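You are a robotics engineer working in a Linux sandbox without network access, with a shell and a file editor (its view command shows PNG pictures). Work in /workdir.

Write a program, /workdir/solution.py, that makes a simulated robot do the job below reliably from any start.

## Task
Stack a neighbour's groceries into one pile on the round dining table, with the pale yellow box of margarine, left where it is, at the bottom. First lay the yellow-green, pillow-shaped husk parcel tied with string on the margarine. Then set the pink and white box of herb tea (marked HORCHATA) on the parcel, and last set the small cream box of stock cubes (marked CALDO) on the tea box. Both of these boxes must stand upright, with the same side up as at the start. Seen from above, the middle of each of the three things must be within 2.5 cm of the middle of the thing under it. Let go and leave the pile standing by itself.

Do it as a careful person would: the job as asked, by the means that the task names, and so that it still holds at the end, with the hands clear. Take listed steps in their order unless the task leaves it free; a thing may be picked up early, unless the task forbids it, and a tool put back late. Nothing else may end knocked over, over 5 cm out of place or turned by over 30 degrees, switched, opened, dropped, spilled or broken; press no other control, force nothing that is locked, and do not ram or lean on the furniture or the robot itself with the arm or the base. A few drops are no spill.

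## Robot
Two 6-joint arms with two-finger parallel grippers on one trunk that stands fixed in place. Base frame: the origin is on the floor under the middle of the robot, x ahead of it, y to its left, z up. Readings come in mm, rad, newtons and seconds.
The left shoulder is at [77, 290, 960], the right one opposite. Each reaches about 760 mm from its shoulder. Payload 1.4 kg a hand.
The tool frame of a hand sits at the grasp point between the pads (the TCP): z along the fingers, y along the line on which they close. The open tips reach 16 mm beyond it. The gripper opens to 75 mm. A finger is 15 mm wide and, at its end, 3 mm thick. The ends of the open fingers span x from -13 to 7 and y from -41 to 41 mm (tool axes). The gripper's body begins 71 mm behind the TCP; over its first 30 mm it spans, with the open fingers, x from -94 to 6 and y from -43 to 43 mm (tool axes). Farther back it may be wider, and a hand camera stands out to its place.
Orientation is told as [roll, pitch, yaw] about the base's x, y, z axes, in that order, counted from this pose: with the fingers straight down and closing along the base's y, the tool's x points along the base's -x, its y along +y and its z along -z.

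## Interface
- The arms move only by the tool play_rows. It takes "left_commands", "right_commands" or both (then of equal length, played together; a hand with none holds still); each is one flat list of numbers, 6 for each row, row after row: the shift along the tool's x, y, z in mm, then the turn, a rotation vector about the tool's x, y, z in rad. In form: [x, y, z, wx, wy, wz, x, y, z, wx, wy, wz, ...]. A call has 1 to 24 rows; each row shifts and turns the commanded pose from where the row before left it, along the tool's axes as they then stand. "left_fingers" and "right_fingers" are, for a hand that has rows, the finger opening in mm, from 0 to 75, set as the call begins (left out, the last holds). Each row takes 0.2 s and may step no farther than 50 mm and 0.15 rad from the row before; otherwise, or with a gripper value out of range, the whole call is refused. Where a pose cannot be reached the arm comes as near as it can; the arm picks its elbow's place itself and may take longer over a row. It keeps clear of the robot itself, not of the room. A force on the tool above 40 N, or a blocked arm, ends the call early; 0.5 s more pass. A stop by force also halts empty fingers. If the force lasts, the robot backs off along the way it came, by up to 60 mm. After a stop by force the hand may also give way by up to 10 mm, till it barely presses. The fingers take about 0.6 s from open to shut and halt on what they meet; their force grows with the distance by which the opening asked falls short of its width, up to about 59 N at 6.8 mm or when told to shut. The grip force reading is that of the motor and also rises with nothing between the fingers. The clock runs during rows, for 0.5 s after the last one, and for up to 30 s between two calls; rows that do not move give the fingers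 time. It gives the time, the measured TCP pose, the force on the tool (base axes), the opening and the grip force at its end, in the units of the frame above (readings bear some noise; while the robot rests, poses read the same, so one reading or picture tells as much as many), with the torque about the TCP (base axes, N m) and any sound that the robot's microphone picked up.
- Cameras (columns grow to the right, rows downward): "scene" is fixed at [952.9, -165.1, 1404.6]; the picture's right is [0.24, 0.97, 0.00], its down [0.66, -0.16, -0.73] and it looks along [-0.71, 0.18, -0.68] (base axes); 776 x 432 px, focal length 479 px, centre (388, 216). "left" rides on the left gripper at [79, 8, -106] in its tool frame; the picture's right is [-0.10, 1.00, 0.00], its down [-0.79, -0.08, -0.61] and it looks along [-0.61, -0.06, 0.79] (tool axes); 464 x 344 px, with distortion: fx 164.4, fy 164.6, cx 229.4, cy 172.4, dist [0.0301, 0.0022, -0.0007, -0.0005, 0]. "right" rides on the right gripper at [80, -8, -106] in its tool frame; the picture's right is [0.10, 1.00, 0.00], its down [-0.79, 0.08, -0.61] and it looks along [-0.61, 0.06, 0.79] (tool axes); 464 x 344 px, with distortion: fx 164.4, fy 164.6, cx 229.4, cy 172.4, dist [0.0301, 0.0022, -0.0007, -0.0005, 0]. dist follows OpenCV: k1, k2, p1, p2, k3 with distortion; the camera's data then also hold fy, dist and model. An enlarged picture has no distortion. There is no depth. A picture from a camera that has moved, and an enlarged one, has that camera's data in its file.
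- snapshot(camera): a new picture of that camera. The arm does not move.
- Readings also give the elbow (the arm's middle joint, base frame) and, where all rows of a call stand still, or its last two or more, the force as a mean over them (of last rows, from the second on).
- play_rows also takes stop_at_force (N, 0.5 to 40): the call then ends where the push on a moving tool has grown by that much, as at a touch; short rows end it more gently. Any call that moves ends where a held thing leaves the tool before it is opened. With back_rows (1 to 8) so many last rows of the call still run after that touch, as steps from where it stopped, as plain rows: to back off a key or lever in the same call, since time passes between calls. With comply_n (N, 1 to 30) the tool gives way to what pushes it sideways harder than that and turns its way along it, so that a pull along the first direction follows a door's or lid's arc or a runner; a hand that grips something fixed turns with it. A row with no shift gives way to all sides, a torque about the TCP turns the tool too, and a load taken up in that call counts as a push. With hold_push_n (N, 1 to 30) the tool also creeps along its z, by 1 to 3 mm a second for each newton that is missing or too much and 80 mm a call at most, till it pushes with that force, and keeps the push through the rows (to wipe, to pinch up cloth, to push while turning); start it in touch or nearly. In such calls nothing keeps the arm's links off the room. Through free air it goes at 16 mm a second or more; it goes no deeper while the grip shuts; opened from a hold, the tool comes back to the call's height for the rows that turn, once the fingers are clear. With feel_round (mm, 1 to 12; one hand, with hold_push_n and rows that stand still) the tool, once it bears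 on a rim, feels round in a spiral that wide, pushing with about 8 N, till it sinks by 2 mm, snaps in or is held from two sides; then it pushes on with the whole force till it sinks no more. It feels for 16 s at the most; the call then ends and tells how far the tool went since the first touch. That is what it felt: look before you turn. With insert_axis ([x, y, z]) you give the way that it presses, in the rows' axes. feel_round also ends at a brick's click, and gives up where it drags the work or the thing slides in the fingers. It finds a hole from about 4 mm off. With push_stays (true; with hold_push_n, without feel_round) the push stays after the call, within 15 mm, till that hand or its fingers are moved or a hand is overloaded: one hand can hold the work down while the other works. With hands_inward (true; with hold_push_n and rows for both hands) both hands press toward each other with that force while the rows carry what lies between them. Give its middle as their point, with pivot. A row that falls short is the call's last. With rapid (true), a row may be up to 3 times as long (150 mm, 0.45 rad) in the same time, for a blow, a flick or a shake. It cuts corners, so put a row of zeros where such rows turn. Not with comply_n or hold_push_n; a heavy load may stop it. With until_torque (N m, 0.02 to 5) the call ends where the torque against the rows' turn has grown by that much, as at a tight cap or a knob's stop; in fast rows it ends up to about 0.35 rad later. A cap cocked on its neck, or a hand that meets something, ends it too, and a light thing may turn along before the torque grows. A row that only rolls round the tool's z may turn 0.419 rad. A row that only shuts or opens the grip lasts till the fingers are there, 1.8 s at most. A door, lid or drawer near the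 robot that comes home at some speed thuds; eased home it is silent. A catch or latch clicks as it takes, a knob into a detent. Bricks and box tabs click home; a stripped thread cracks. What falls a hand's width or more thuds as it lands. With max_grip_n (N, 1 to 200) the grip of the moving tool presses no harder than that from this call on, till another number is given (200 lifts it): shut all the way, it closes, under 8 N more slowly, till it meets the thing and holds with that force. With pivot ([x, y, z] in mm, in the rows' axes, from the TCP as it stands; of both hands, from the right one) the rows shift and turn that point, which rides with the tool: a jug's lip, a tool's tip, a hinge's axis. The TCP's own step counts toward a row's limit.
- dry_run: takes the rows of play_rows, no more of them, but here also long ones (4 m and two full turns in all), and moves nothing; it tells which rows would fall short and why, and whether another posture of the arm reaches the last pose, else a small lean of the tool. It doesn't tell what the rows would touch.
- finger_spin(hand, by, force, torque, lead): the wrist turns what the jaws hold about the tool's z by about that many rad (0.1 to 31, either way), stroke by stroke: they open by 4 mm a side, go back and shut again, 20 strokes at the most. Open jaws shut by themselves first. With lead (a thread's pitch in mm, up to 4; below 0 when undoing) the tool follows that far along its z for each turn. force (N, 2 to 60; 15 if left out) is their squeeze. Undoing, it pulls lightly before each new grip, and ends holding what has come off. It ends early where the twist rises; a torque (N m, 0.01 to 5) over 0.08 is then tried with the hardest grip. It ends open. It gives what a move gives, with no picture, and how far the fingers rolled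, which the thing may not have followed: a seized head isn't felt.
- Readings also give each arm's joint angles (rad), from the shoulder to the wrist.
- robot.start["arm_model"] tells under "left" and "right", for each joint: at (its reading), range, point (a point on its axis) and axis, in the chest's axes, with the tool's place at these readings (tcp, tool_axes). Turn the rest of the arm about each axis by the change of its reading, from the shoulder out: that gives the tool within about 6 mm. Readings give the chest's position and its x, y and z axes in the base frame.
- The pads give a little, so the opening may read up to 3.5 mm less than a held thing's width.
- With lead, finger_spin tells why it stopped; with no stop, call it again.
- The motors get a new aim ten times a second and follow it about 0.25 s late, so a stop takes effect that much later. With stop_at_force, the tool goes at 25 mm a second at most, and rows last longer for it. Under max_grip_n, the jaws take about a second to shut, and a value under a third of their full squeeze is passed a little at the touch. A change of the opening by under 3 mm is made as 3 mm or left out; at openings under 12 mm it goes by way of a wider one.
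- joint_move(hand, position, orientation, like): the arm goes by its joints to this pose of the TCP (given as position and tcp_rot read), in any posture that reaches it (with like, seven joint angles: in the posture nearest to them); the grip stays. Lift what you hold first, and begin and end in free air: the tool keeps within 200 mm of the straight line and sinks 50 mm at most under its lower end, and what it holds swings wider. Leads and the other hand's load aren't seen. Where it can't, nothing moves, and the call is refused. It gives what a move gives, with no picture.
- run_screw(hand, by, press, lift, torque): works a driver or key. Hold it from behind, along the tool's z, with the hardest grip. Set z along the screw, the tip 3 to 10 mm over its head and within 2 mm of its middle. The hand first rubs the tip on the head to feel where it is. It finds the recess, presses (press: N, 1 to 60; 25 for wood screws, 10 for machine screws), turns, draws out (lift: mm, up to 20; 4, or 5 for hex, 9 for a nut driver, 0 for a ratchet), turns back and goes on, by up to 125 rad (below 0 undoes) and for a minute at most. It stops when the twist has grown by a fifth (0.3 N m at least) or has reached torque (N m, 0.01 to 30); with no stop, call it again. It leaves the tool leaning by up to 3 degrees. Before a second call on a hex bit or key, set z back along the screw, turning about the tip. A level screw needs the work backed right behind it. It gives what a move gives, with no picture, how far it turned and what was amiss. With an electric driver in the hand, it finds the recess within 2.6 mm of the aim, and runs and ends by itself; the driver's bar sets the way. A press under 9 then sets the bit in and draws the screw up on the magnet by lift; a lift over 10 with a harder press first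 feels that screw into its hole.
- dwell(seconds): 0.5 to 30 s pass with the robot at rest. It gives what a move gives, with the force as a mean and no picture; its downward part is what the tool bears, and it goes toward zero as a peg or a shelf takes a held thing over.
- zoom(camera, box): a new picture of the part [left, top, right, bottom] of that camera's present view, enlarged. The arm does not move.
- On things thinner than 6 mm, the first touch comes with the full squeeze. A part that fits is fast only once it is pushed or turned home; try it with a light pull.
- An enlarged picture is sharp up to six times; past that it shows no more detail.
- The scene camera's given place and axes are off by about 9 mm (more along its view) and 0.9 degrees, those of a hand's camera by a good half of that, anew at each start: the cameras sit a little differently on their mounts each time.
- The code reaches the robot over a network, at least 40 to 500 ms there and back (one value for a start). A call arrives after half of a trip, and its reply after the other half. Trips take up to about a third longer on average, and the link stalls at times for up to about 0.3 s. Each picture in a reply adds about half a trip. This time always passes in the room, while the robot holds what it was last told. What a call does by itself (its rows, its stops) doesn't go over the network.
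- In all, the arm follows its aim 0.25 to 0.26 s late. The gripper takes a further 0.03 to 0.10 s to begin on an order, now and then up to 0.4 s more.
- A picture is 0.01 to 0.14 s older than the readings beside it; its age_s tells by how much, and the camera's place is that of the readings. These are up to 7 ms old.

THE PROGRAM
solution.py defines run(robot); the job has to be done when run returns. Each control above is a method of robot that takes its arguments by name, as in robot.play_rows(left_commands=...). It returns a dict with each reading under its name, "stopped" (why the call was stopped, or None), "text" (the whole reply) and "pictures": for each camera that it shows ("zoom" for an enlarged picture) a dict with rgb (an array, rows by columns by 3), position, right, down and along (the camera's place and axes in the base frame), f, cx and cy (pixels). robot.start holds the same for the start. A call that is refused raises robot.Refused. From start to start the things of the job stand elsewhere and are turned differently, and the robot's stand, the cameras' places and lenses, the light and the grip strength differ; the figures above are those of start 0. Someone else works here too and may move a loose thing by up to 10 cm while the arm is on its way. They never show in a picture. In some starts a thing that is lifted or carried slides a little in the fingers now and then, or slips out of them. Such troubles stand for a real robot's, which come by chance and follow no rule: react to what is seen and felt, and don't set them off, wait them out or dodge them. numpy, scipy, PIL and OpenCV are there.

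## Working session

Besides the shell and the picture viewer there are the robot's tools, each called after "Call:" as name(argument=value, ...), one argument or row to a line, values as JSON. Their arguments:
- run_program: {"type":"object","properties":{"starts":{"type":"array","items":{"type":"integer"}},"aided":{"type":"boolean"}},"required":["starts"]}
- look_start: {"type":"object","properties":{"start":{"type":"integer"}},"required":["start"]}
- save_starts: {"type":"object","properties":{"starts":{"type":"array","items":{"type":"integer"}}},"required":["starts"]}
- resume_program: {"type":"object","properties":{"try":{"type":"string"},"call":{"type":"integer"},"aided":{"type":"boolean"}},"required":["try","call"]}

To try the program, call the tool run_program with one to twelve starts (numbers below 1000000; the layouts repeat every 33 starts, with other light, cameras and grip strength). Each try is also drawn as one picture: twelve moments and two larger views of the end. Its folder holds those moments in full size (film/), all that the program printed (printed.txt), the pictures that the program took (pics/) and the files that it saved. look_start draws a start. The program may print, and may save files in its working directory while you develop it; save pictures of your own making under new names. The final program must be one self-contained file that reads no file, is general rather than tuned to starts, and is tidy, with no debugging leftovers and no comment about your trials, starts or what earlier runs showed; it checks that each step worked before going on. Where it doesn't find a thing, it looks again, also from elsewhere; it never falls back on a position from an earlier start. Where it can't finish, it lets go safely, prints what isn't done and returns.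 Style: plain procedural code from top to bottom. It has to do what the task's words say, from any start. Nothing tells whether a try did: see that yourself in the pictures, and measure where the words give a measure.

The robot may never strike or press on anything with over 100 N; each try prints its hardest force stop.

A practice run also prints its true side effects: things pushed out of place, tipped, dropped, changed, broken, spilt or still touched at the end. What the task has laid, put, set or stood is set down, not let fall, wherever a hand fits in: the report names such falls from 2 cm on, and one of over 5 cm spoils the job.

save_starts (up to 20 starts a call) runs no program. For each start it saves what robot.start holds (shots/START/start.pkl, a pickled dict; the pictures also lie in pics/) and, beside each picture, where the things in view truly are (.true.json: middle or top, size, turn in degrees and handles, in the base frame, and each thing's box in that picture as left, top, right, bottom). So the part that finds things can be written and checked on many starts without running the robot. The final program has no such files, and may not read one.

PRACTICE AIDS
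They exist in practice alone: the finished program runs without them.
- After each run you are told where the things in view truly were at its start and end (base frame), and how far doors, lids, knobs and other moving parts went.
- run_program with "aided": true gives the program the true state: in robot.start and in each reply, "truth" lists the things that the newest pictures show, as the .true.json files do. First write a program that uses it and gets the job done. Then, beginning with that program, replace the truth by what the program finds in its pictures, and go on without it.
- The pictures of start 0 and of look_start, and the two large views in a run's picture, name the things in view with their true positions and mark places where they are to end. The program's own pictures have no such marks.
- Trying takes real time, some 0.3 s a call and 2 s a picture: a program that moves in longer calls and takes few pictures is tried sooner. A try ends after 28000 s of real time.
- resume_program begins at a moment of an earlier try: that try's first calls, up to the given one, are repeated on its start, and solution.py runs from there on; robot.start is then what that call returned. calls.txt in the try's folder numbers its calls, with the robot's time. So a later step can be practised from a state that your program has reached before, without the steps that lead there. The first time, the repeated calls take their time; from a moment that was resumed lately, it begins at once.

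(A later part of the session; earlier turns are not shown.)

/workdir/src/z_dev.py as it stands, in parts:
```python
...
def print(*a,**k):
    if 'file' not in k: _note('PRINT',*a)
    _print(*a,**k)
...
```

Call:
run_program(
  starts=[104,105,107,108,109,110,111,112,113,114,149,192],
  aided=false,
)

```text
start 104: the program ran to its end; ended at 358 s after 148 calls; force stops 0; side effects: none; picture: runs/021_start104/film.png
truly, at the start (base frame, mm): humita in its husk middle [598.0, -296.0, 774.0], turned -45.0 degrees; box of margarine middle [501.0, -73.0, 782.0], turned 128.0 degrees; box of herb tea middle [331.0, 99.0, 795.0], turned -45.0 degrees; box of stock cubes middle [415.0, -4.0, 785.0], turned -45.0 degrees
truly, at the end (base frame, mm): humita in its husk middle [502.0, -70.0, 819.0], turned -122.0 degrees; box of margarine middle [501.0, -73.0, 782.0], turned 128.0 degrees; box of herb tea middle [501.0, -64.0, 868.0], turned 148.0 degrees; box of stock cubes middle [501.0, -66.0, 928.0], turned -32.0 degrees
the hand's camera does not find the tea where expected
The pile stands.

start 105: the program ran to its end; ended at 322 s after 136 calls; force stops 0; side effects: none; picture: runs/021_start105/film.png
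truly, at the start (base frame, mm): humita in its husk middle [600.0, -183.0, 774.0], turned -45.0 degrees; box of margarine middle [539.0, -3.0, 782.0], turned -114.0 degrees; box of herb tea middle [314.0, 246.0, 795.0], turned -45.0 degrees; box of stock cubes middle [477.0, 116.0, 785.0], turned -45.0 degrees
truly, at the end (base frame, mm): humita in its husk middle [541.0, -5.0, 819.0], turned -24.0 degrees; box of margarine middle [539.0, -3.0, 782.0], turned -114.0 degrees; box of herb tea middle [539.0, -6.0, 868.0], turned -54.0 degrees; box of stock cubes middle [539.0, -6.0, 928.0], turned -44.0 degrees
the hand's camera does not find the parcel where expected
The pile stands.

start 107: the program ran to its end; ended at 336 s after 143 calls; force stops 0; side effects: none; picture: runs/021_start107/film.png
truly, at the start (base frame, mm): humita in its husk middle [537.0, -246.0, 774.0], turned -45.0 degrees; box of margarine middle [488.0, -89.0, 782.0], turned 27.0 degrees; box of herb tea middle [284.0, 84.0, 795.0], turned -45.0 degrees; box of stock cubes middle [434.0, -5.0, 785.0], turned -45.0 degrees
truly, at the end (base frame, mm): humita in its husk middle [486.0, -90.0, 819.0], turned -62.0 degrees; box of margarine middle [488.0, -89.0, 782.0], turned 27.0 degrees; box of herb tea middle [484.0, -92.0, 868.0], turned -152.0 degrees; box of stock cubes middle [483.0, -92.0, 928.0], turned 29.0 degrees
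the hand's camera does not find the parcel where expected
The pile stands.

start 108: the program ran to its end; ended at 319 s after 140 calls; force stops 0; side effects: none; picture: runs/021_start108/film.png
truly, at the start (base frame, mm): humita in its husk middle [461.0, -121.0, 774.0], turned -45.0 degrees; box of margarine middle [504.0, 12.0, 782.0], turned -71.0 degrees; box of herb tea middle [337.0, 213.0, 795.0], turned -45.0 degrees; box of stock cubes middle [421.0, 96.0, 785.0], turned -45.0 degrees
truly, at the end (base frame, mm): humita in its husk middle [509.0, 13.0, 819.0], turned -21.0 degrees; box of margarine middle [504.0, 12.0, 782.0], turned -71.0 degrees; box of herb tea middle [510.0, 17.0, 868.0], turned -81.0 degrees; box of stock cubes middle [514.0, 18.0, 928.0], turned -71.0 degrees
the hand's camera does not find the tea where expected
The pile stands.

start 109: the program ran to its end; ended at 334 s after 142 calls; force stops 0; side effects: none; picture: runs/021_start109/film.png
truly, at the start (base frame, mm): humita in its husk middle [493.0, -153.0, 774.0], turned -45.0 degrees; box of margarine middle [443.0, 9.0, 782.0], turned -175.0 degrees; box of herb tea middle [247.0, 178.0, 795.0], turned -45.0 degrees; box of stock cubes middle [344.0, 175.0, 785.0], turned -45.0 degrees; hardboard table mat middle [679.0, 287.0, 762.0], turned -7.0 degrees
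truly, at the end (base frame, mm): humita in its husk middle [441.0, 9.0, 819.0], turned -85.0 degrees; box of margarine middle [443.0, 9.0, 782.0], turned -175.0 degrees; box of herb tea middle [441.0, 12.0, 868.0], turned -175.0 degrees; box of stock cubes middle [439.0, 12.0, 928.0], turned 5.0 degrees
the hand's camera does not find the parcel where expected
The pile stands.

start 110: the program ran to its end; ended at 340 s after 140 calls; force stops 0; side effects: none; picture: runs/021_start110/film.png
truly, at the start (base frame, mm): humita in its husk middle [636.0, -159.0, 774.0], turned -45.0 degrees; box of margarine middle [515.0, -21.0, 782.0], turned 48.0 degrees; box of herb tea middle [322.0, 122.0, 795.0], turned -45.0 degrees; box of stock cubes middle [459.0, 56.0, 785.0], turned -45.0 degrees
truly, at the end (base frame, mm): humita in its husk middle [516.0, -21.0, 819.0], turned -42.0 degrees; box of margarine middle [515.0, -21.0, 782.0], turned 47.0 degrees; box of herb tea middle [515.0, -23.0, 868.0], turned -132.0 degrees; box of stock cubes middle [513.0, -22.0, 928.0], turned -15.0 degrees
the hand's camera does not find the cubes where expected
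The pile stands.

start 111: the program ran to its end; ended at 394 s after 159 calls; force stops 0; side effects: none; picture: runs/021_start111/film.png
truly, at the start (base frame, mm): humita in its husk middle [492.0, -200.0, 774.0], turned -45.0 degrees; box of margarine middle [408.0, 19.0, 782.0], turned -137.0 degrees; box of herb tea middle [340.0, 139.0, 795.0], turned -45.0 degrees; box of stock cubes middle [542.0, 8.0, 785.0], turned -45.0 degrees
truly, at the end (base frame, mm): humita in its husk middle [411.0, 19.0, 819.0], turned -47.0 degrees; box of margarine middle [408.0, 19.0, 782.0], turned -137.0 degrees; box of herb tea middle [410.0, 16.0, 868.0], turned 33.0 degrees; box of stock cubes middle [409.0, 16.0, 928.0], turned -168.0 degrees
The pile stands.

start 112: the program ran to its end; ended at 360 s after 147 calls; force stops 0; side effects: none; picture: runs/021_start112/film.png
truly, at the start (base frame, mm): humita in its husk middle [566.0, -192.0, 774.0], turned -45.0 degrees; box of margarine middle [542.0, -46.0, 782.0], turned 145.0 degrees; box of herb tea middle [262.0, 168.0, 795.0], turned -45.0 degrees; box of stock cubes middle [420.0, 58.0, 785.0], turned -45.0 degrees
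truly, at the end (base frame, mm): humita in its husk middle [542.0, -42.0, 819.0], turned -95.0 degrees; box of margarine middle [542.0, -46.0, 782.0], turned 145.0 degrees; box of herb tea middle [540.0, -43.0, 868.0], turned 175.0 degrees; box of stock cubes middle [541.0, -41.0, 928.0], turned -25.0 degrees
the hand's camera does not find the tea where expected
The pile stands.

start 113: the program ran to its end; ended at 299 s after 137 calls; force stops 0; side effects: none; picture: runs/021_start113/film.png
truly, at the start (base frame, mm): humita in its husk middle [612.0, -140.0, 774.0], turned -45.0 degrees; box of margarine middle [527.0, -59.0, 782.0], turned -136.0 degrees; box of herb tea middle [302.0, 161.0, 795.0], turned -45.0 degrees; box of stock cubes middle [481.0, 64.0, 785.0], turned -45.0 degrees; hardboard table mat middle [750.0, 216.0, 762.0], turned -7.0 degrees
truly, at the end (base frame, mm): humita in its husk middle [530.0, -56.0, 819.0], turned -46.0 degrees; box of margarine middle [527.0, -59.0, 782.0], turned -136.0 degrees; box of herb tea middle [527.0, -56.0, 868.0], turned -6.0 degrees; box of stock cubes middle [524.0, -56.0, 928.0], turned -36.0 degrees
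the hand's camera does not find the tea where expected
The pile stands.

start 114: the program ran to its end; ended at 371 s after 162 calls; force stops 0; side effects: none; picture: runs/021_start114/film.png
truly, at the start (base frame, mm): humita in its husk middle [544.0, -152.0, 774.0], turned -45.0 degrees; box of margarine middle [399.0, -32.0, 782.0], turned -49.0 degrees; box of herb tea middle [262.0, 129.0, 795.0], turned -45.0 degrees; box of stock cubes middle [433.0, 51.0, 785.0], turned -45.0 degrees; hardboard table mat middle [679.0, 216.0, 762.0], turned -7.0 degrees
truly, at the end (base frame, mm): humita in its husk middle [399.0, -31.0, 819.0], turned -139.0 degrees; box of margarine middle [399.0, -32.0, 782.0], turned -49.0 degrees; box of herb tea middle [405.0, -30.0, 868.0], turned 142.0 degrees; box of stock cubes middle [407.0, -32.0, 928.0], turned -38.0 degrees
The pile stands.

start 149: the program ran to its end; ended at 383 s after 152 calls; force stops 0; side effects: none; picture: runs/021_start149/film.png
truly, at the start (base frame, mm): humita in its husk middle [329.0, -185.0, 774.0], turned -90.0 degrees; box of margarine middle [507.0, -120.0, 782.0], turned -72.0 degrees; box of herb tea middle [517.0, 231.0, 795.0], turned -90.0 degrees; box of stock cubes middle [542.0, 6.0, 785.0], turned -90.0 degrees
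truly, at the end (base frame, mm): humita in its husk middle [509.0, -122.0, 819.0], turned -3.0 degrees; box of margarine middle [507.0, -120.0, 782.0], turned -72.0 degrees; box of herb tea middle [513.0, -123.0, 868.0], turned -63.0 degrees; box of stock cubes middle [515.0, -122.0, 928.0], turned -53.0 degrees; far glass door middle [169.0, -771.0, 1193.0], turned to 0.0 degrees (shut 0.0, open 95.0)
truly, parts that move: far glass door turns from 0 (shut) to 95 (open) degrees: 0 at the start, 0 to 0 on the way, 0 at the end
the hand's camera does not find the tea where expected
The pile stands.

start 192: the program ran to its end; ended at 475 s after 197 calls; force stops 0; side effects: none; picture: runs/021_start192/film.png
truly, at the start (base frame, mm): humita in its husk middle [235.0, -385.0, 774.0], turned -90.0 degrees; box of margarine middle [277.0, -303.0, 782.0], turned -168.0 degrees; box of herb tea middle [282.0, 38.0, 795.0], turned -90.0 degrees; box of stock cubes middle [292.0, -197.0, 785.0], turned -90.0 degrees; tin of tuna middle [507.0, -475.0, 855.0], turned -98.0 degrees; tin of tuna middle [507.0, -475.0, 817.0], turned -71.0 degrees; tin of tuna middle [507.0, -475.0, 779.0], turned -90.0 degrees; hardboard table mat middle [633.0, -278.0, 762.0], turned -52.0 degrees
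truly, at the end (base frame, mm): humita in its husk middle [278.0, -303.0, 819.0], turned -77.0 degrees; box of margarine middle [277.0, -303.0, 782.0], turned -168.0 degrees; box of herb tea middle [278.0, -304.0, 868.0], turned -168.0 degrees; box of stock cubes middle [278.0, -304.0, 928.0], turned -168.0 degrees; tin of tuna middle [507.0, -475.0, 855.0], turned -98.0 degrees; tin of tuna middle [507.0, -475.0, 817.0], turned -71.0 degrees; tin of tuna middle [507.0, -475.0, 779.0], turned -90.0 degrees
the hand's camera does not find the parcel where expected
The pile stands.
```

```bash
cd /workdir && cmp solution.py dev/solution_021.py && echo "same file as run 021" && ls runs/021_start104 runs/021_start104/film && python - <<'EOF'
import numpy as np
E={104:[(501,-73),(502,-70),(501,-64),(501,-66)],105:[(539,-3),(541,-5),(539,-6),(539,-6)],107:[(488,-89),(486,-90),(484,-92),(483,-92)],
108:[(504,12),(509,13),(510,17),(514,18)],109:[(443,9),(441,9),(441,12),(439,12)],110:[(515,-21),(516,-21),(515,-23),(513,-22)],
111:[(408,19),(411,19),(410,16),(409,16)],112:[(542,-46),(542,-42),(540,-43),(541,-41)],113:[(527,-59),(530,-56),(527,-56),(524,-56)],
114:[(399,-32),(399,-31),(405,-30),(407,-32)],149:[(507,-120),(509,-122),(513,-123),(515,-122)],192:[(277,-303),(278,-303),(278,-304),(278,-304)]}
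for s,p in E.items(): print(s,np.linalg.norm(np.diff(p,axis=0),axis=1).round(1))
EOF
```

```text
same file as run 021
runs/021_start104:
calls.txt
film
film.png
pics
printed.txt
solution.py

runs/021_start104/film:
00_0s.png
01_29s.png
02_72s.png
03_90s.png
04_111s.png
05_135s.png
06_170s.png
07_191s.png
08_225s.png
09_264s.png
10_321s.png
11_358s.png
104 [3.2 6.1 2. ]
105 [2.8 2.2 0. ]
107 [2.2 2.8 1. ]
108 [5.1 4.1 4.1]
109 [2. 3. 2.]
110 [1.  2.2 2.2]
111 [3.  3.2 1. ]
112 [4.  2.2 2.2]
113 [4.2 3.  3. ]
114 [1.  6.1 2.8]
149 [2.8 4.1 2.2]
192 [1. 1. 0.]
```

View /workdir/runs/021_start192/film.png

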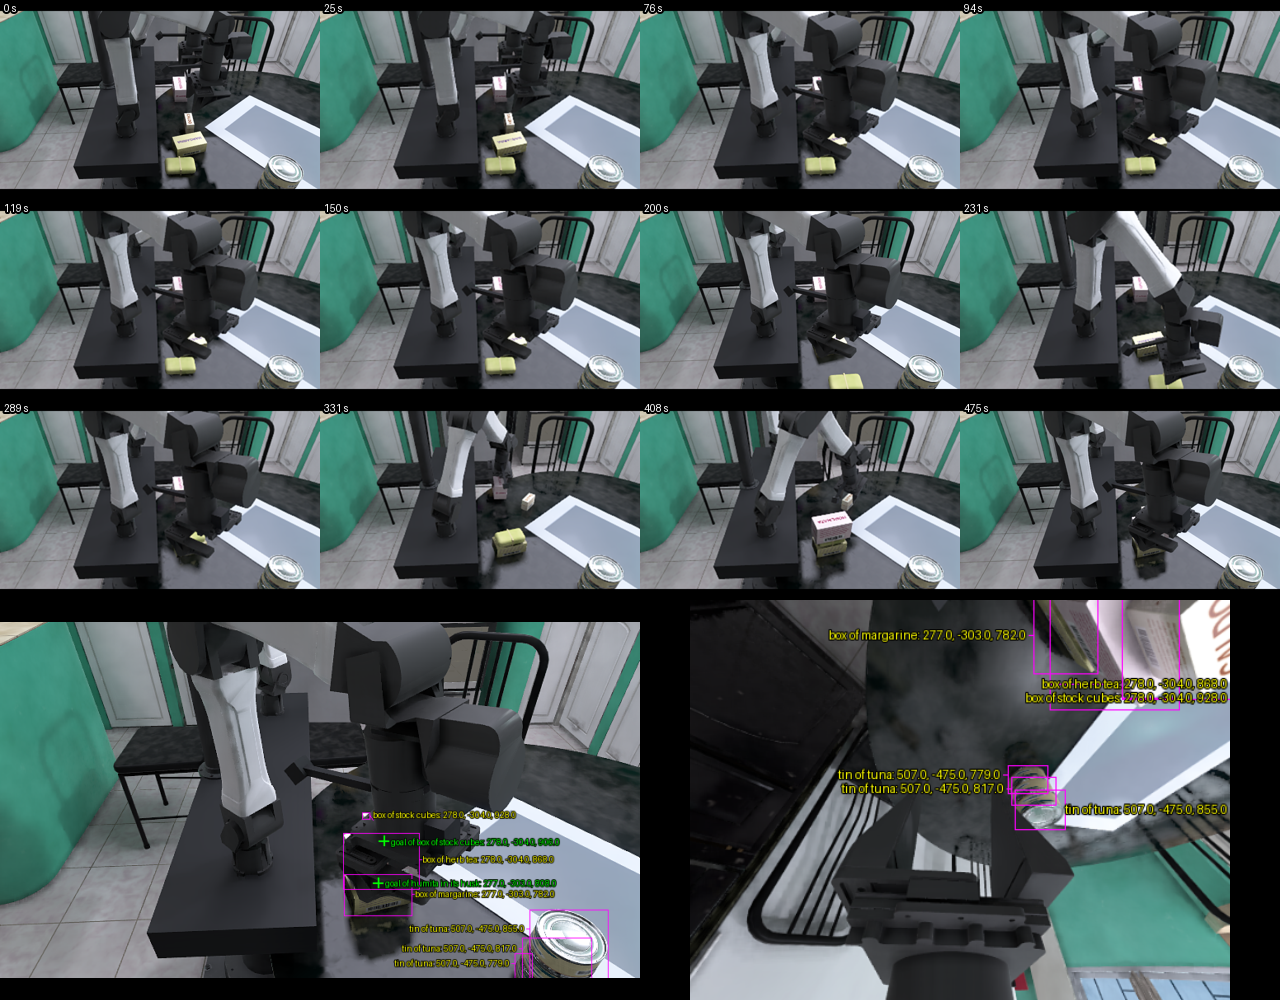

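```bash
cd /workdir && python - <<'EOF'
import cv2,glob,numpy as np
ims=[]
for s in [104,105,107,108,109,110,111,112,113,114,149,192]:
    f=sorted(glob.glob(f'runs/021_start{s}/pics/*zoom*.png'))
    im=cv2.imread(f[-1]);k=min(400/im.shape[1],400/im.shape[0]);im=cv2.resize(im,None,fx=k,fy=k,interpolation=cv2.INTER_AREA)
    c=np.zeros((400,400,3),np.uint8);c[:im.shape[0],:im.shape[1]]=im
    cv2.putText(c,f'{s} {f[-1].split("/")[-1][:3]}',(5,25),0,.8,(0,255,255),2);ims.append(c)
cv2.imwrite('dev/ends_021.png',np.vstack([np.hstack(ims[i:i+4]) for i in range(0,12,4)]))
EOF
grep -il "slip\|thud\|stopped" runs/021_start*/printed.txt runs/021_start*/calls.txt; tail -3 runs/021_start104/calls.txt
```

```text
146 351.1 s snapshot
147 357.6 s play_rows
148 357.9 s zoom
```

View /workdir/dev/ends_021.png

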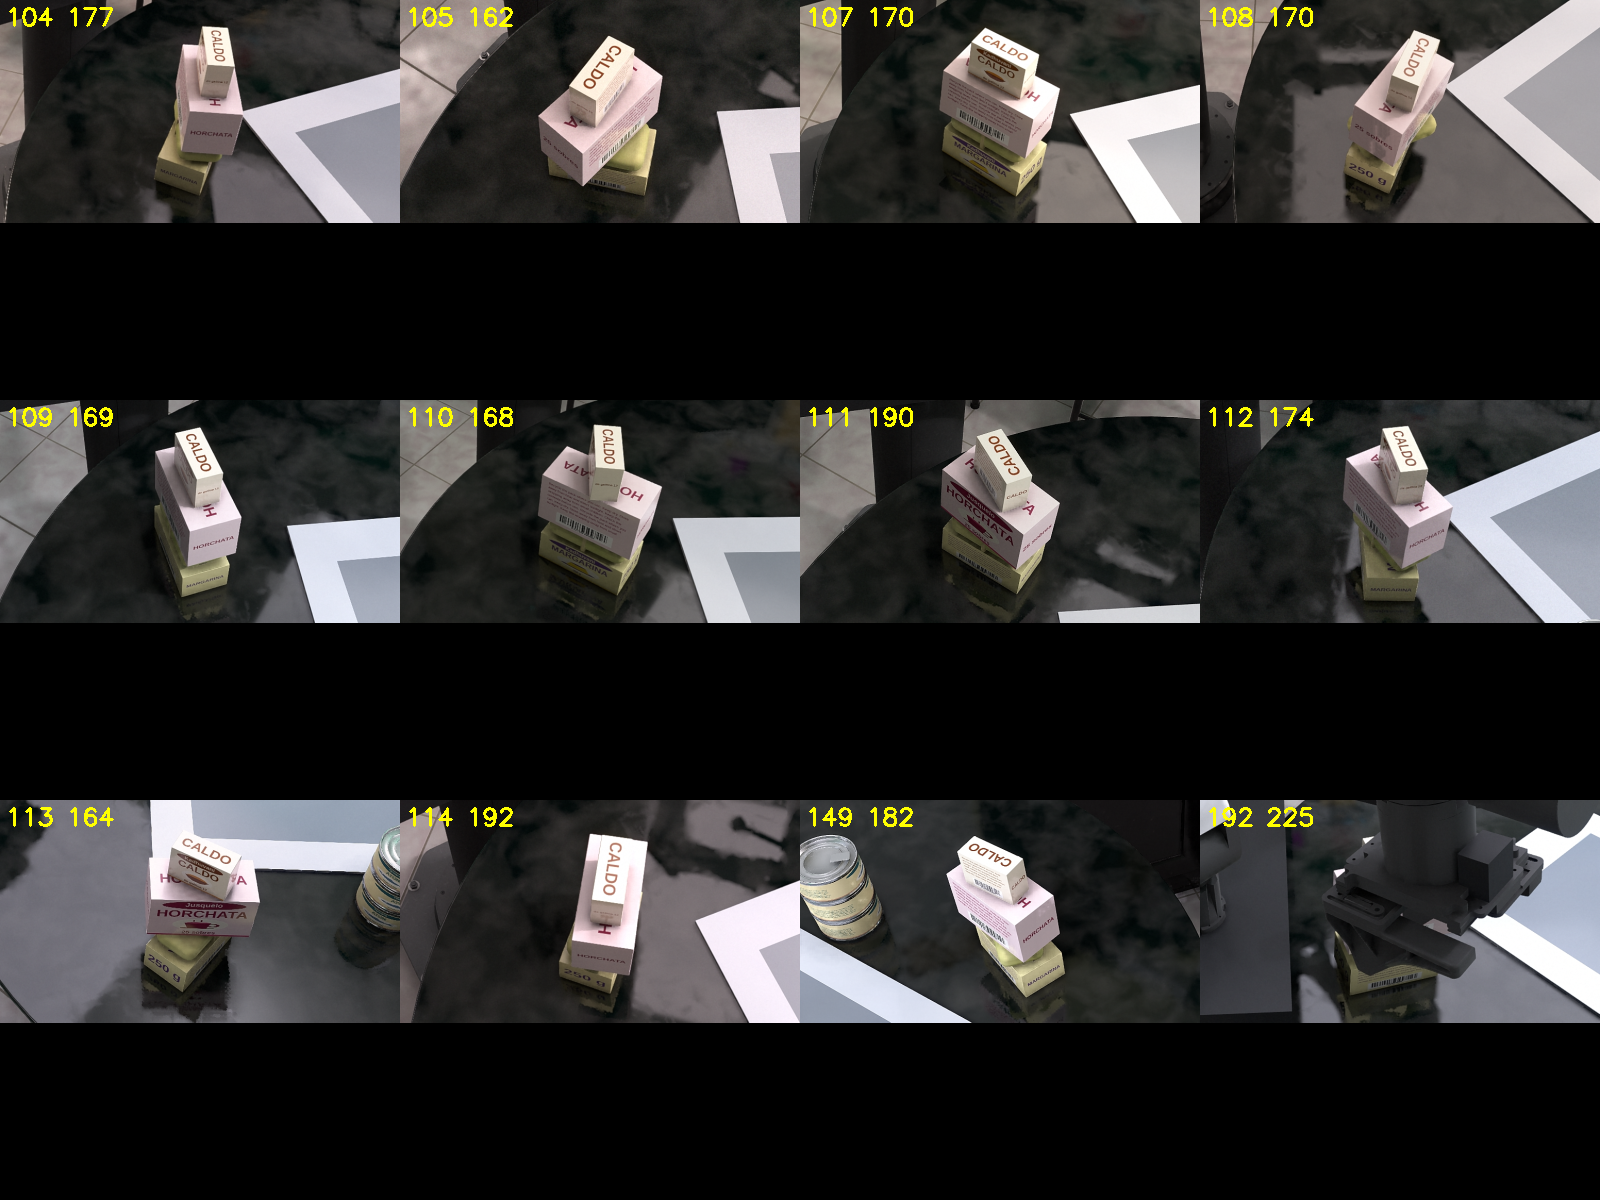

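```bash
cd /workdir
python - <<'EOF'
import cv2,glob,numpy as np
f=[x for x in sorted(glob.glob('runs/021_start192/pics/*.png')) if 'left' in x or 'right' in x]
print(f[-8:])
ims=[cv2.imread(x) for x in f[-8:]]
for im,x in zip(ims,f[-8:]): cv2.putText(im,x.split('/')[-1],(5,25),0,.7,(0,255,255),2)
cv2.imwrite('dev/end_192.png',np.vstack([np.hstack(ims[:4]),np.hstack(ims[4:])]))
EOF
```

```text
['runs/021_start192/pics/202_right.png', 'runs/021_start192/pics/205_right.png', 'runs/021_start192/pics/207_right.png', 'runs/021_start192/pics/209_right.png', 'runs/021_start192/pics/212_right.png', 'runs/021_start192/pics/217_right.png', 'runs/021_start192/pics/223_left.png', 'runs/021_start192/pics/224_left.png']
```

View /workdir/dev/end_192.png

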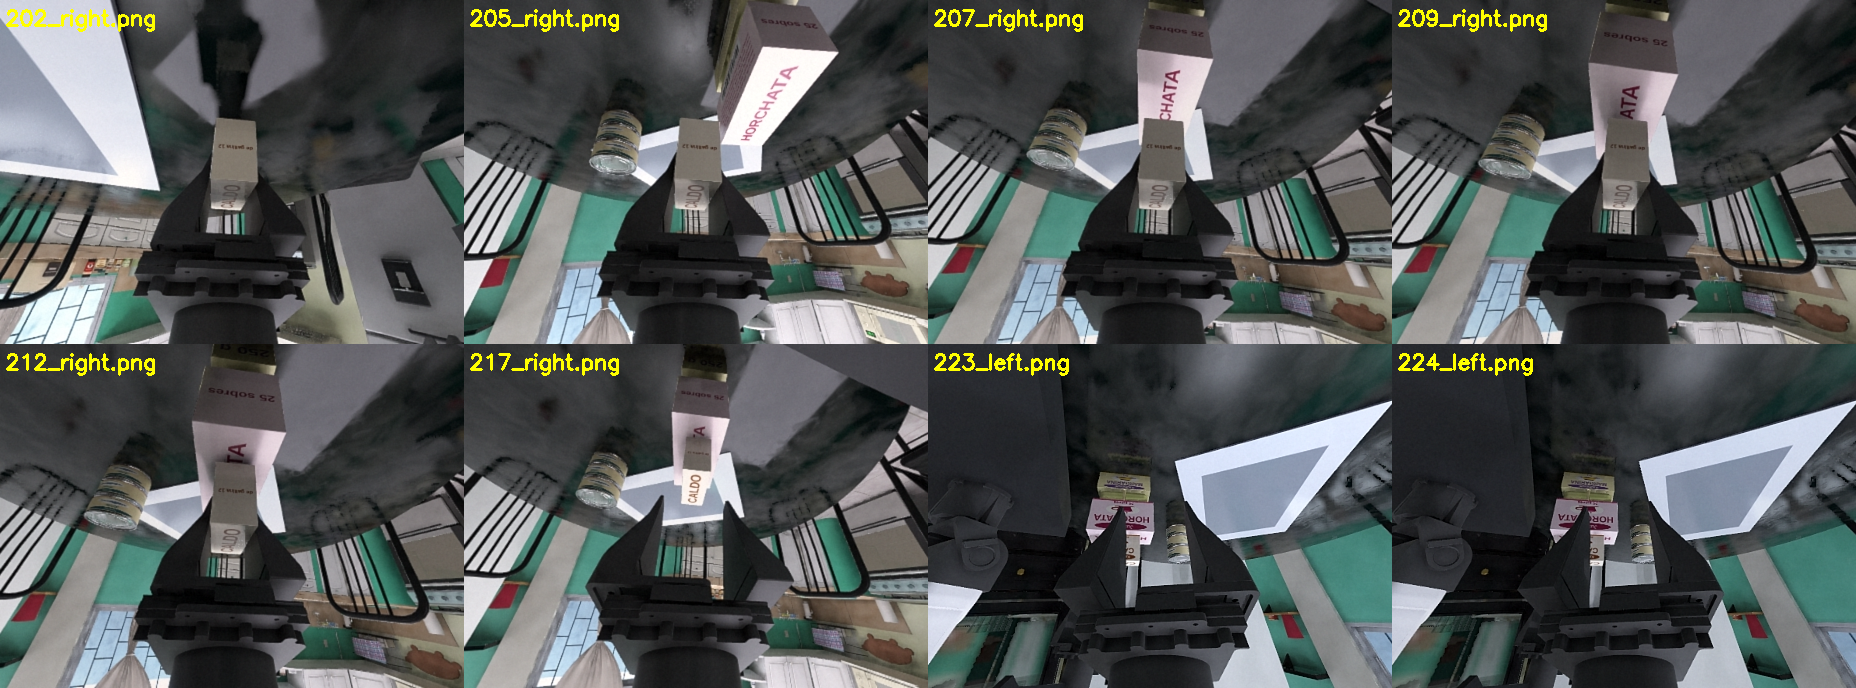

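Call:
run_program(
  starts=[115,117,118,119,120,121,122,123,124,125,127,128],
  aided=false,
)

```text
start 115: the program ran to its end; ended at 272 s after 119 calls; force stops 0; side effects: none; picture: runs/022_start115/film.png
truly, at the start (base frame, mm): humita in its husk middle [537.0, -215.0, 774.0], turned -45.0 degrees; box of margarine middle [462.0, -13.0, 782.0], turned -103.0 degrees; box of herb tea middle [285.0, 189.0, 795.0], turned -45.0 degrees; box of stock cubes middle [366.0, 116.0, 785.0], turned -45.0 degrees
truly, at the end (base frame, mm): humita in its husk middle [462.0, -14.0, 819.0], turned -13.0 degrees; box of margarine middle [462.0, -13.0, 782.0], turned -103.0 degrees; box of herb tea middle [459.0, -14.0, 868.0], turned -93.0 degrees; box of stock cubes middle [457.0, -14.0, 928.0], turned -83.0 degrees
The pile stands.

start 117: the program ran to its end; ended at 298 s after 127 calls; force stops 0; side effects: none; picture: runs/022_start117/film.png
truly, at the start (base frame, mm): humita in its husk middle [490.0, -174.0, 774.0], turned -45.0 degrees; box of margarine middle [499.0, -12.0, 782.0], turned -54.0 degrees; box of herb tea middle [292.0, 138.0, 795.0], turned -45.0 degrees; box of stock cubes middle [326.0, 202.0, 785.0], turned -45.0 degrees
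truly, at the end (base frame, mm): humita in its husk middle [497.0, -11.0, 819.0], turned -103.0 degrees; box of margarine middle [498.0, -12.0, 782.0], turned -54.0 degrees; box of herb tea middle [497.0, -9.0, 868.0], turned 168.0 degrees; box of stock cubes middle [497.0, -8.0, 928.0], turned -12.0 degrees
The pile stands.

start 118: the program ran to its end; ended at 276 s after 120 calls; force stops 0; side effects: none; picture: runs/022_start118/film.png
truly, at the start (base frame, mm): humita in its husk middle [496.0, -108.0, 774.0], turned -45.0 degrees; box of margarine middle [470.0, 19.0, 782.0], turned 48.0 degrees; box of herb tea middle [284.0, 199.0, 795.0], turned -45.0 degrees; box of stock cubes middle [397.0, 108.0, 785.0], turned -45.0 degrees; hardboard table mat middle [680.0, 286.0, 762.0], turned -7.0 degrees
truly, at the end (base frame, mm): humita in its husk middle [470.0, 16.0, 819.0], turned -43.0 degrees; box of margarine middle [470.0, 19.0, 782.0], turned 48.0 degrees; box of herb tea middle [469.0, 16.0, 868.0], turned 17.0 degrees; box of stock cubes middle [465.0, 17.0, 928.0], turned 7.0 degrees
The pile stands.

start 119: the program ran to its end; ended at 447 s after 189 calls; force stops 0; side effects: none; picture: runs/022_start119/film.png
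truly, at the start (base frame, mm): humita in its husk middle [622.0, -221.0, 774.0], turned -45.0 degrees; box of margarine middle [516.0, -47.0, 782.0], turned 80.0 degrees; box of herb tea middle [281.0, 251.0, 795.0], turned -45.0 degrees; box of stock cubes middle [421.0, 15.0, 785.0], turned -45.0 degrees; hardboard table mat middle [715.0, 251.0, 762.0], turned -7.0 degrees
truly, at the end (base frame, mm): humita in its husk middle [518.0, -50.0, 819.0], turned -10.0 degrees; box of margarine middle [516.0, -47.0, 782.0], turned 80.0 degrees; box of herb tea middle [518.0, -50.0, 868.0], turned -110.0 degrees; box of stock cubes middle [518.0, -52.0, 928.0], turned 40.0 degrees
the parcel slipped out of the fingers
The pile stands.

start 120: the program ran to its end; ended at 399 s after 160 calls; force stops 0; side effects: none; picture: runs/022_start120/film.png
truly, at the start (base frame, mm): humita in its husk middle [630.0, -241.0, 774.0], turned -45.0 degrees; box of margarine middle [585.0, -83.0, 782.0], turned 14.0 degrees; box of herb tea middle [375.0, 148.0, 795.0], turned -45.0 degrees; box of stock cubes middle [508.0, 76.0, 785.0], turned -45.0 degrees
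truly, at the end (base frame, mm): humita in its husk middle [584.0, -82.0, 819.0], turned -76.0 degrees; box of margarine middle [585.0, -83.0, 782.0], turned 14.0 degrees; box of herb tea middle [584.0, -85.0, 868.0], turned -36.0 degrees; box of stock cubes middle [582.0, -83.0, 928.0], turned 162.0 degrees
The pile stands.

start 121: the program ran to its end; ended at 495 s after 225 calls; force stops 0; side effects: none; picture: runs/022_start121/film.png
truly, at the start (base frame, mm): humita in its husk middle [482.0, -218.0, 774.0], turned -45.0 degrees; box of margarine middle [378.0, 59.0, 782.0], turned 61.0 degrees; box of herb tea middle [269.0, 244.0, 795.0], turned -45.0 degrees; box of stock cubes middle [499.0, 16.0, 785.0], turned -45.0 degrees
truly, at the end (base frame, mm): humita in its husk middle [379.0, 60.0, 819.0], turned -29.0 degrees; box of margarine middle [378.0, 59.0, 782.0], turned 61.0 degrees; box of herb tea middle [380.0, 63.0, 868.0], turned -119.0 degrees; box of stock cubes middle [379.0, 63.0, 928.0], turned -119.0 degrees
the parcel slipped out of the fingers
the parcel slipped out of the fingers
the hand's camera does not find the parcel where expected
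The pile stands.

start 122: the program ran to its end; ended at 274 s after 121 calls; force stops 0; side effects: none; picture: runs/022_start122/film.png
truly, at the start (base frame, mm): humita in its husk middle [502.0, -44.0, 774.0], turned -45.0 degrees; box of margarine middle [435.0, 26.0, 782.0], turned -129.0 degrees; box of herb tea middle [262.0, 197.0, 795.0], turned -45.0 degrees; box of stock cubes middle [366.0, 118.0, 785.0], turned -45.0 degrees; hardboard table mat middle [679.0, 287.0, 762.0], turned -7.0 degrees
truly, at the end (base frame, mm): humita in its husk middle [437.0, 27.0, 819.0], turned -39.0 degrees; box of margarine middle [435.0, 26.0, 782.0], turned -129.0 degrees; box of herb tea middle [434.0, 32.0, 868.0], turned -99.0 degrees; box of stock cubes middle [433.0, 23.0, 928.0], turned -99.0 degrees
The pile stands.

start 123: the program ran to its end; ended at 382 s after 157 calls; force stops 0; side effects: none; picture: runs/022_start123/film.png
truly, at the start (base frame, mm): humita in its husk middle [581.0, -219.0, 774.0], turned -45.0 degrees; box of margarine middle [485.0, -18.0, 782.0], turned 161.0 degrees; box of herb tea middle [259.0, 240.0, 795.0], turned -45.0 degrees; box of stock cubes middle [371.0, 165.0, 785.0], turned -45.0 degrees; hardboard table mat middle [715.0, 251.0, 762.0], turned -7.0 degrees
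truly, at the end (base frame, mm): humita in its husk middle [484.0, -18.0, 819.0], turned -109.0 degrees; box of margarine middle [485.0, -18.0, 782.0], turned 161.0 degrees; box of herb tea middle [483.0, -19.0, 868.0], turned 161.0 degrees; box of stock cubes middle [484.0, -19.0, 928.0], turned -39.0 degrees
The pile stands.

start 124: the program ran to its end; ended at 411 s after 167 calls; force stops 0; side effects: none; picture: runs/022_start124/film.png
truly, at the start (base frame, mm): humita in its husk middle [721.0, -242.0, 774.0], turned -45.0 degrees; box of margarine middle [590.0, -68.0, 782.0], turned -77.0 degrees; box of herb tea middle [370.0, 197.0, 795.0], turned -45.0 degrees; box of stock cubes middle [453.0, 68.0, 785.0], turned -45.0 degrees
truly, at the end (base frame, mm): humita in its husk middle [594.0, -68.0, 819.0], turned -18.0 degrees; box of margarine middle [590.0, -68.0, 782.0], turned -77.0 degrees; box of herb tea middle [591.0, -67.0, 868.0], turned -48.0 degrees; box of stock cubes middle [591.0, -67.0, 928.0], turned -178.0 degrees
The pile stands.

start 125: the program ran to its end; ended at 377 s after 147 calls; force stops 0; side effects: none; picture: runs/022_start125/film.png
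truly, at the start (base frame, mm): humita in its husk middle [502.0, -205.0, 774.0], turned -45.0 degrees; box of margarine middle [436.0, -8.0, 782.0], turned -130.0 degrees; box of herb tea middle [314.0, 199.0, 795.0], turned -45.0 degrees; box of stock cubes middle [375.0, 74.0, 785.0], turned -45.0 degrees; hardboard table mat middle [715.0, 251.0, 762.0], turned -7.0 degrees
truly, at the end (base frame, mm): humita in its husk middle [438.0, -10.0, 819.0], turned -40.0 degrees; box of margarine middle [436.0, -8.0, 782.0], turned -130.0 degrees; box of herb tea middle [439.0, -7.0, 868.0], turned -110.0 degrees; box of stock cubes middle [439.0, -5.0, 928.0], turned -100.0 degrees
the parcel slipped out of the fingers
The pile stands.

start 127: the program ran to its end; ended at 330 s after 122 calls; force stops 0; side effects: none; picture: runs/022_start127/film.png
truly, at the start (base frame, mm): humita in its husk middle [578.0, -91.0, 774.0], turned -45.0 degrees; box of margarine middle [498.0, 25.0, 782.0], turned -178.0 degrees; box of herb tea middle [269.0, 248.0, 795.0], turned -45.0 degrees; box of stock cubes middle [347.0, 260.0, 785.0], turned -45.0 degrees
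truly, at the end (base frame, mm): humita in its husk middle [496.0, 27.0, 819.0], turned -88.0 degrees; box of margarine middle [498.0, 25.0, 782.0], turned -178.0 degrees; box of herb tea middle [496.0, 25.0, 868.0], turned -8.0 degrees; box of stock cubes middle [494.0, 25.0, 928.0], turned -9.0 degrees
The pile stands.

start 128: the program ran to its end; ended at 368 s after 164 calls; force stops 0; side effects: none; picture: runs/022_start128/film.png
truly, at the start (base frame, mm): humita in its husk middle [494.0, -61.0, 774.0], turned -45.0 degrees; box of margarine middle [339.0, 94.0, 782.0], turned 29.0 degrees; box of herb tea middle [235.0, 219.0, 795.0], turned -45.0 degrees; box of stock cubes middle [464.0, 45.0, 785.0], turned -45.0 degrees; hardboard table mat middle [679.0, 287.0, 762.0], turned -7.0 degrees
truly, at the end (base frame, mm): humita in its husk middle [340.0, 95.0, 819.0], turned -61.0 degrees; box of margarine middle [339.0, 94.0, 782.0], turned 29.0 degrees; box of herb tea middle [341.0, 95.0, 868.0], turned 29.0 degrees; box of stock cubes middle [340.0, 95.0, 928.0], turned 28.0 degrees
The pile stands.
```

```bash
cd /workdir && cat > dev/ends.py <<'EOF'
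import cv2,glob,sys,numpy as np
ims=[]
for d in sorted(glob.glob(f'/workdir/runs/{sys.argv[1]}_start*')):
    im=cv2.resize(cv2.imread(sorted(glob.glob(d+'/pics/*zoom*.png'))[-1]),(480,267),interpolation=cv2.INTER_AREA)
    cv2.putText(im,d.split('start')[-1],(5,25),0,.8,(0,255,255),2);ims.append(im)
cv2.imwrite(f'/workdir/dev/ends_{sys.argv[1]}.png',np.vstack([np.hstack(ims[i:i+3]) for i in range(0,12,3)]))
EOF
python dev/ends.py 022; python - <<'EOF'
import numpy as np
E={115:[(462,-13),(462,-14),(459,-14),(457,-14)],117:[(498,-12),(497,-11),(497,-9),(497,-8)],118:[(470,19),(470,16),(469,16),(465,17)],
119:[(516,-47),(518,-50),(518,-50),(518,-52)],120:[(585,-83),(584,-82),(584,-85),(582,-83)],121:[(378,59),(379,60),(380,63),(379,63)],
122:[(435,26),(437,27),(434,32),(433,23)],123:[(485,-18),(484,-18),(483,-19),(484,-19)],124:[(590,-68),(594,-68),(591,-67),(591,-67)],
125:[(436,-8),(438,-10),(439,-7),(439,-5)],127:[(498,25),(496,27),(496,25),(494,25)],128:[(339,94),(340,95),(341,95),(340,95)]}
for s,p in E.items(): print(s,np.linalg.norm(np.diff(p,axis=0),axis=1).round(1))
EOF
```

```text
115 [1. 3. 2.]
117 [1.4 2.  1. ]
118 [3.  1.  4.1]
119 [3.6 0.  2. ]
120 [1.4 3.  2.8]
121 [1.4 3.2 1. ]
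122 [2.2 5.8 9.1]
123 [1.  1.4 1. ]
124 [4.  3.2 0. ]
125 [2.8 3.2 2. ]
127 [2.8 2.  2. ]
128 [1.4 1.  1. ]
```

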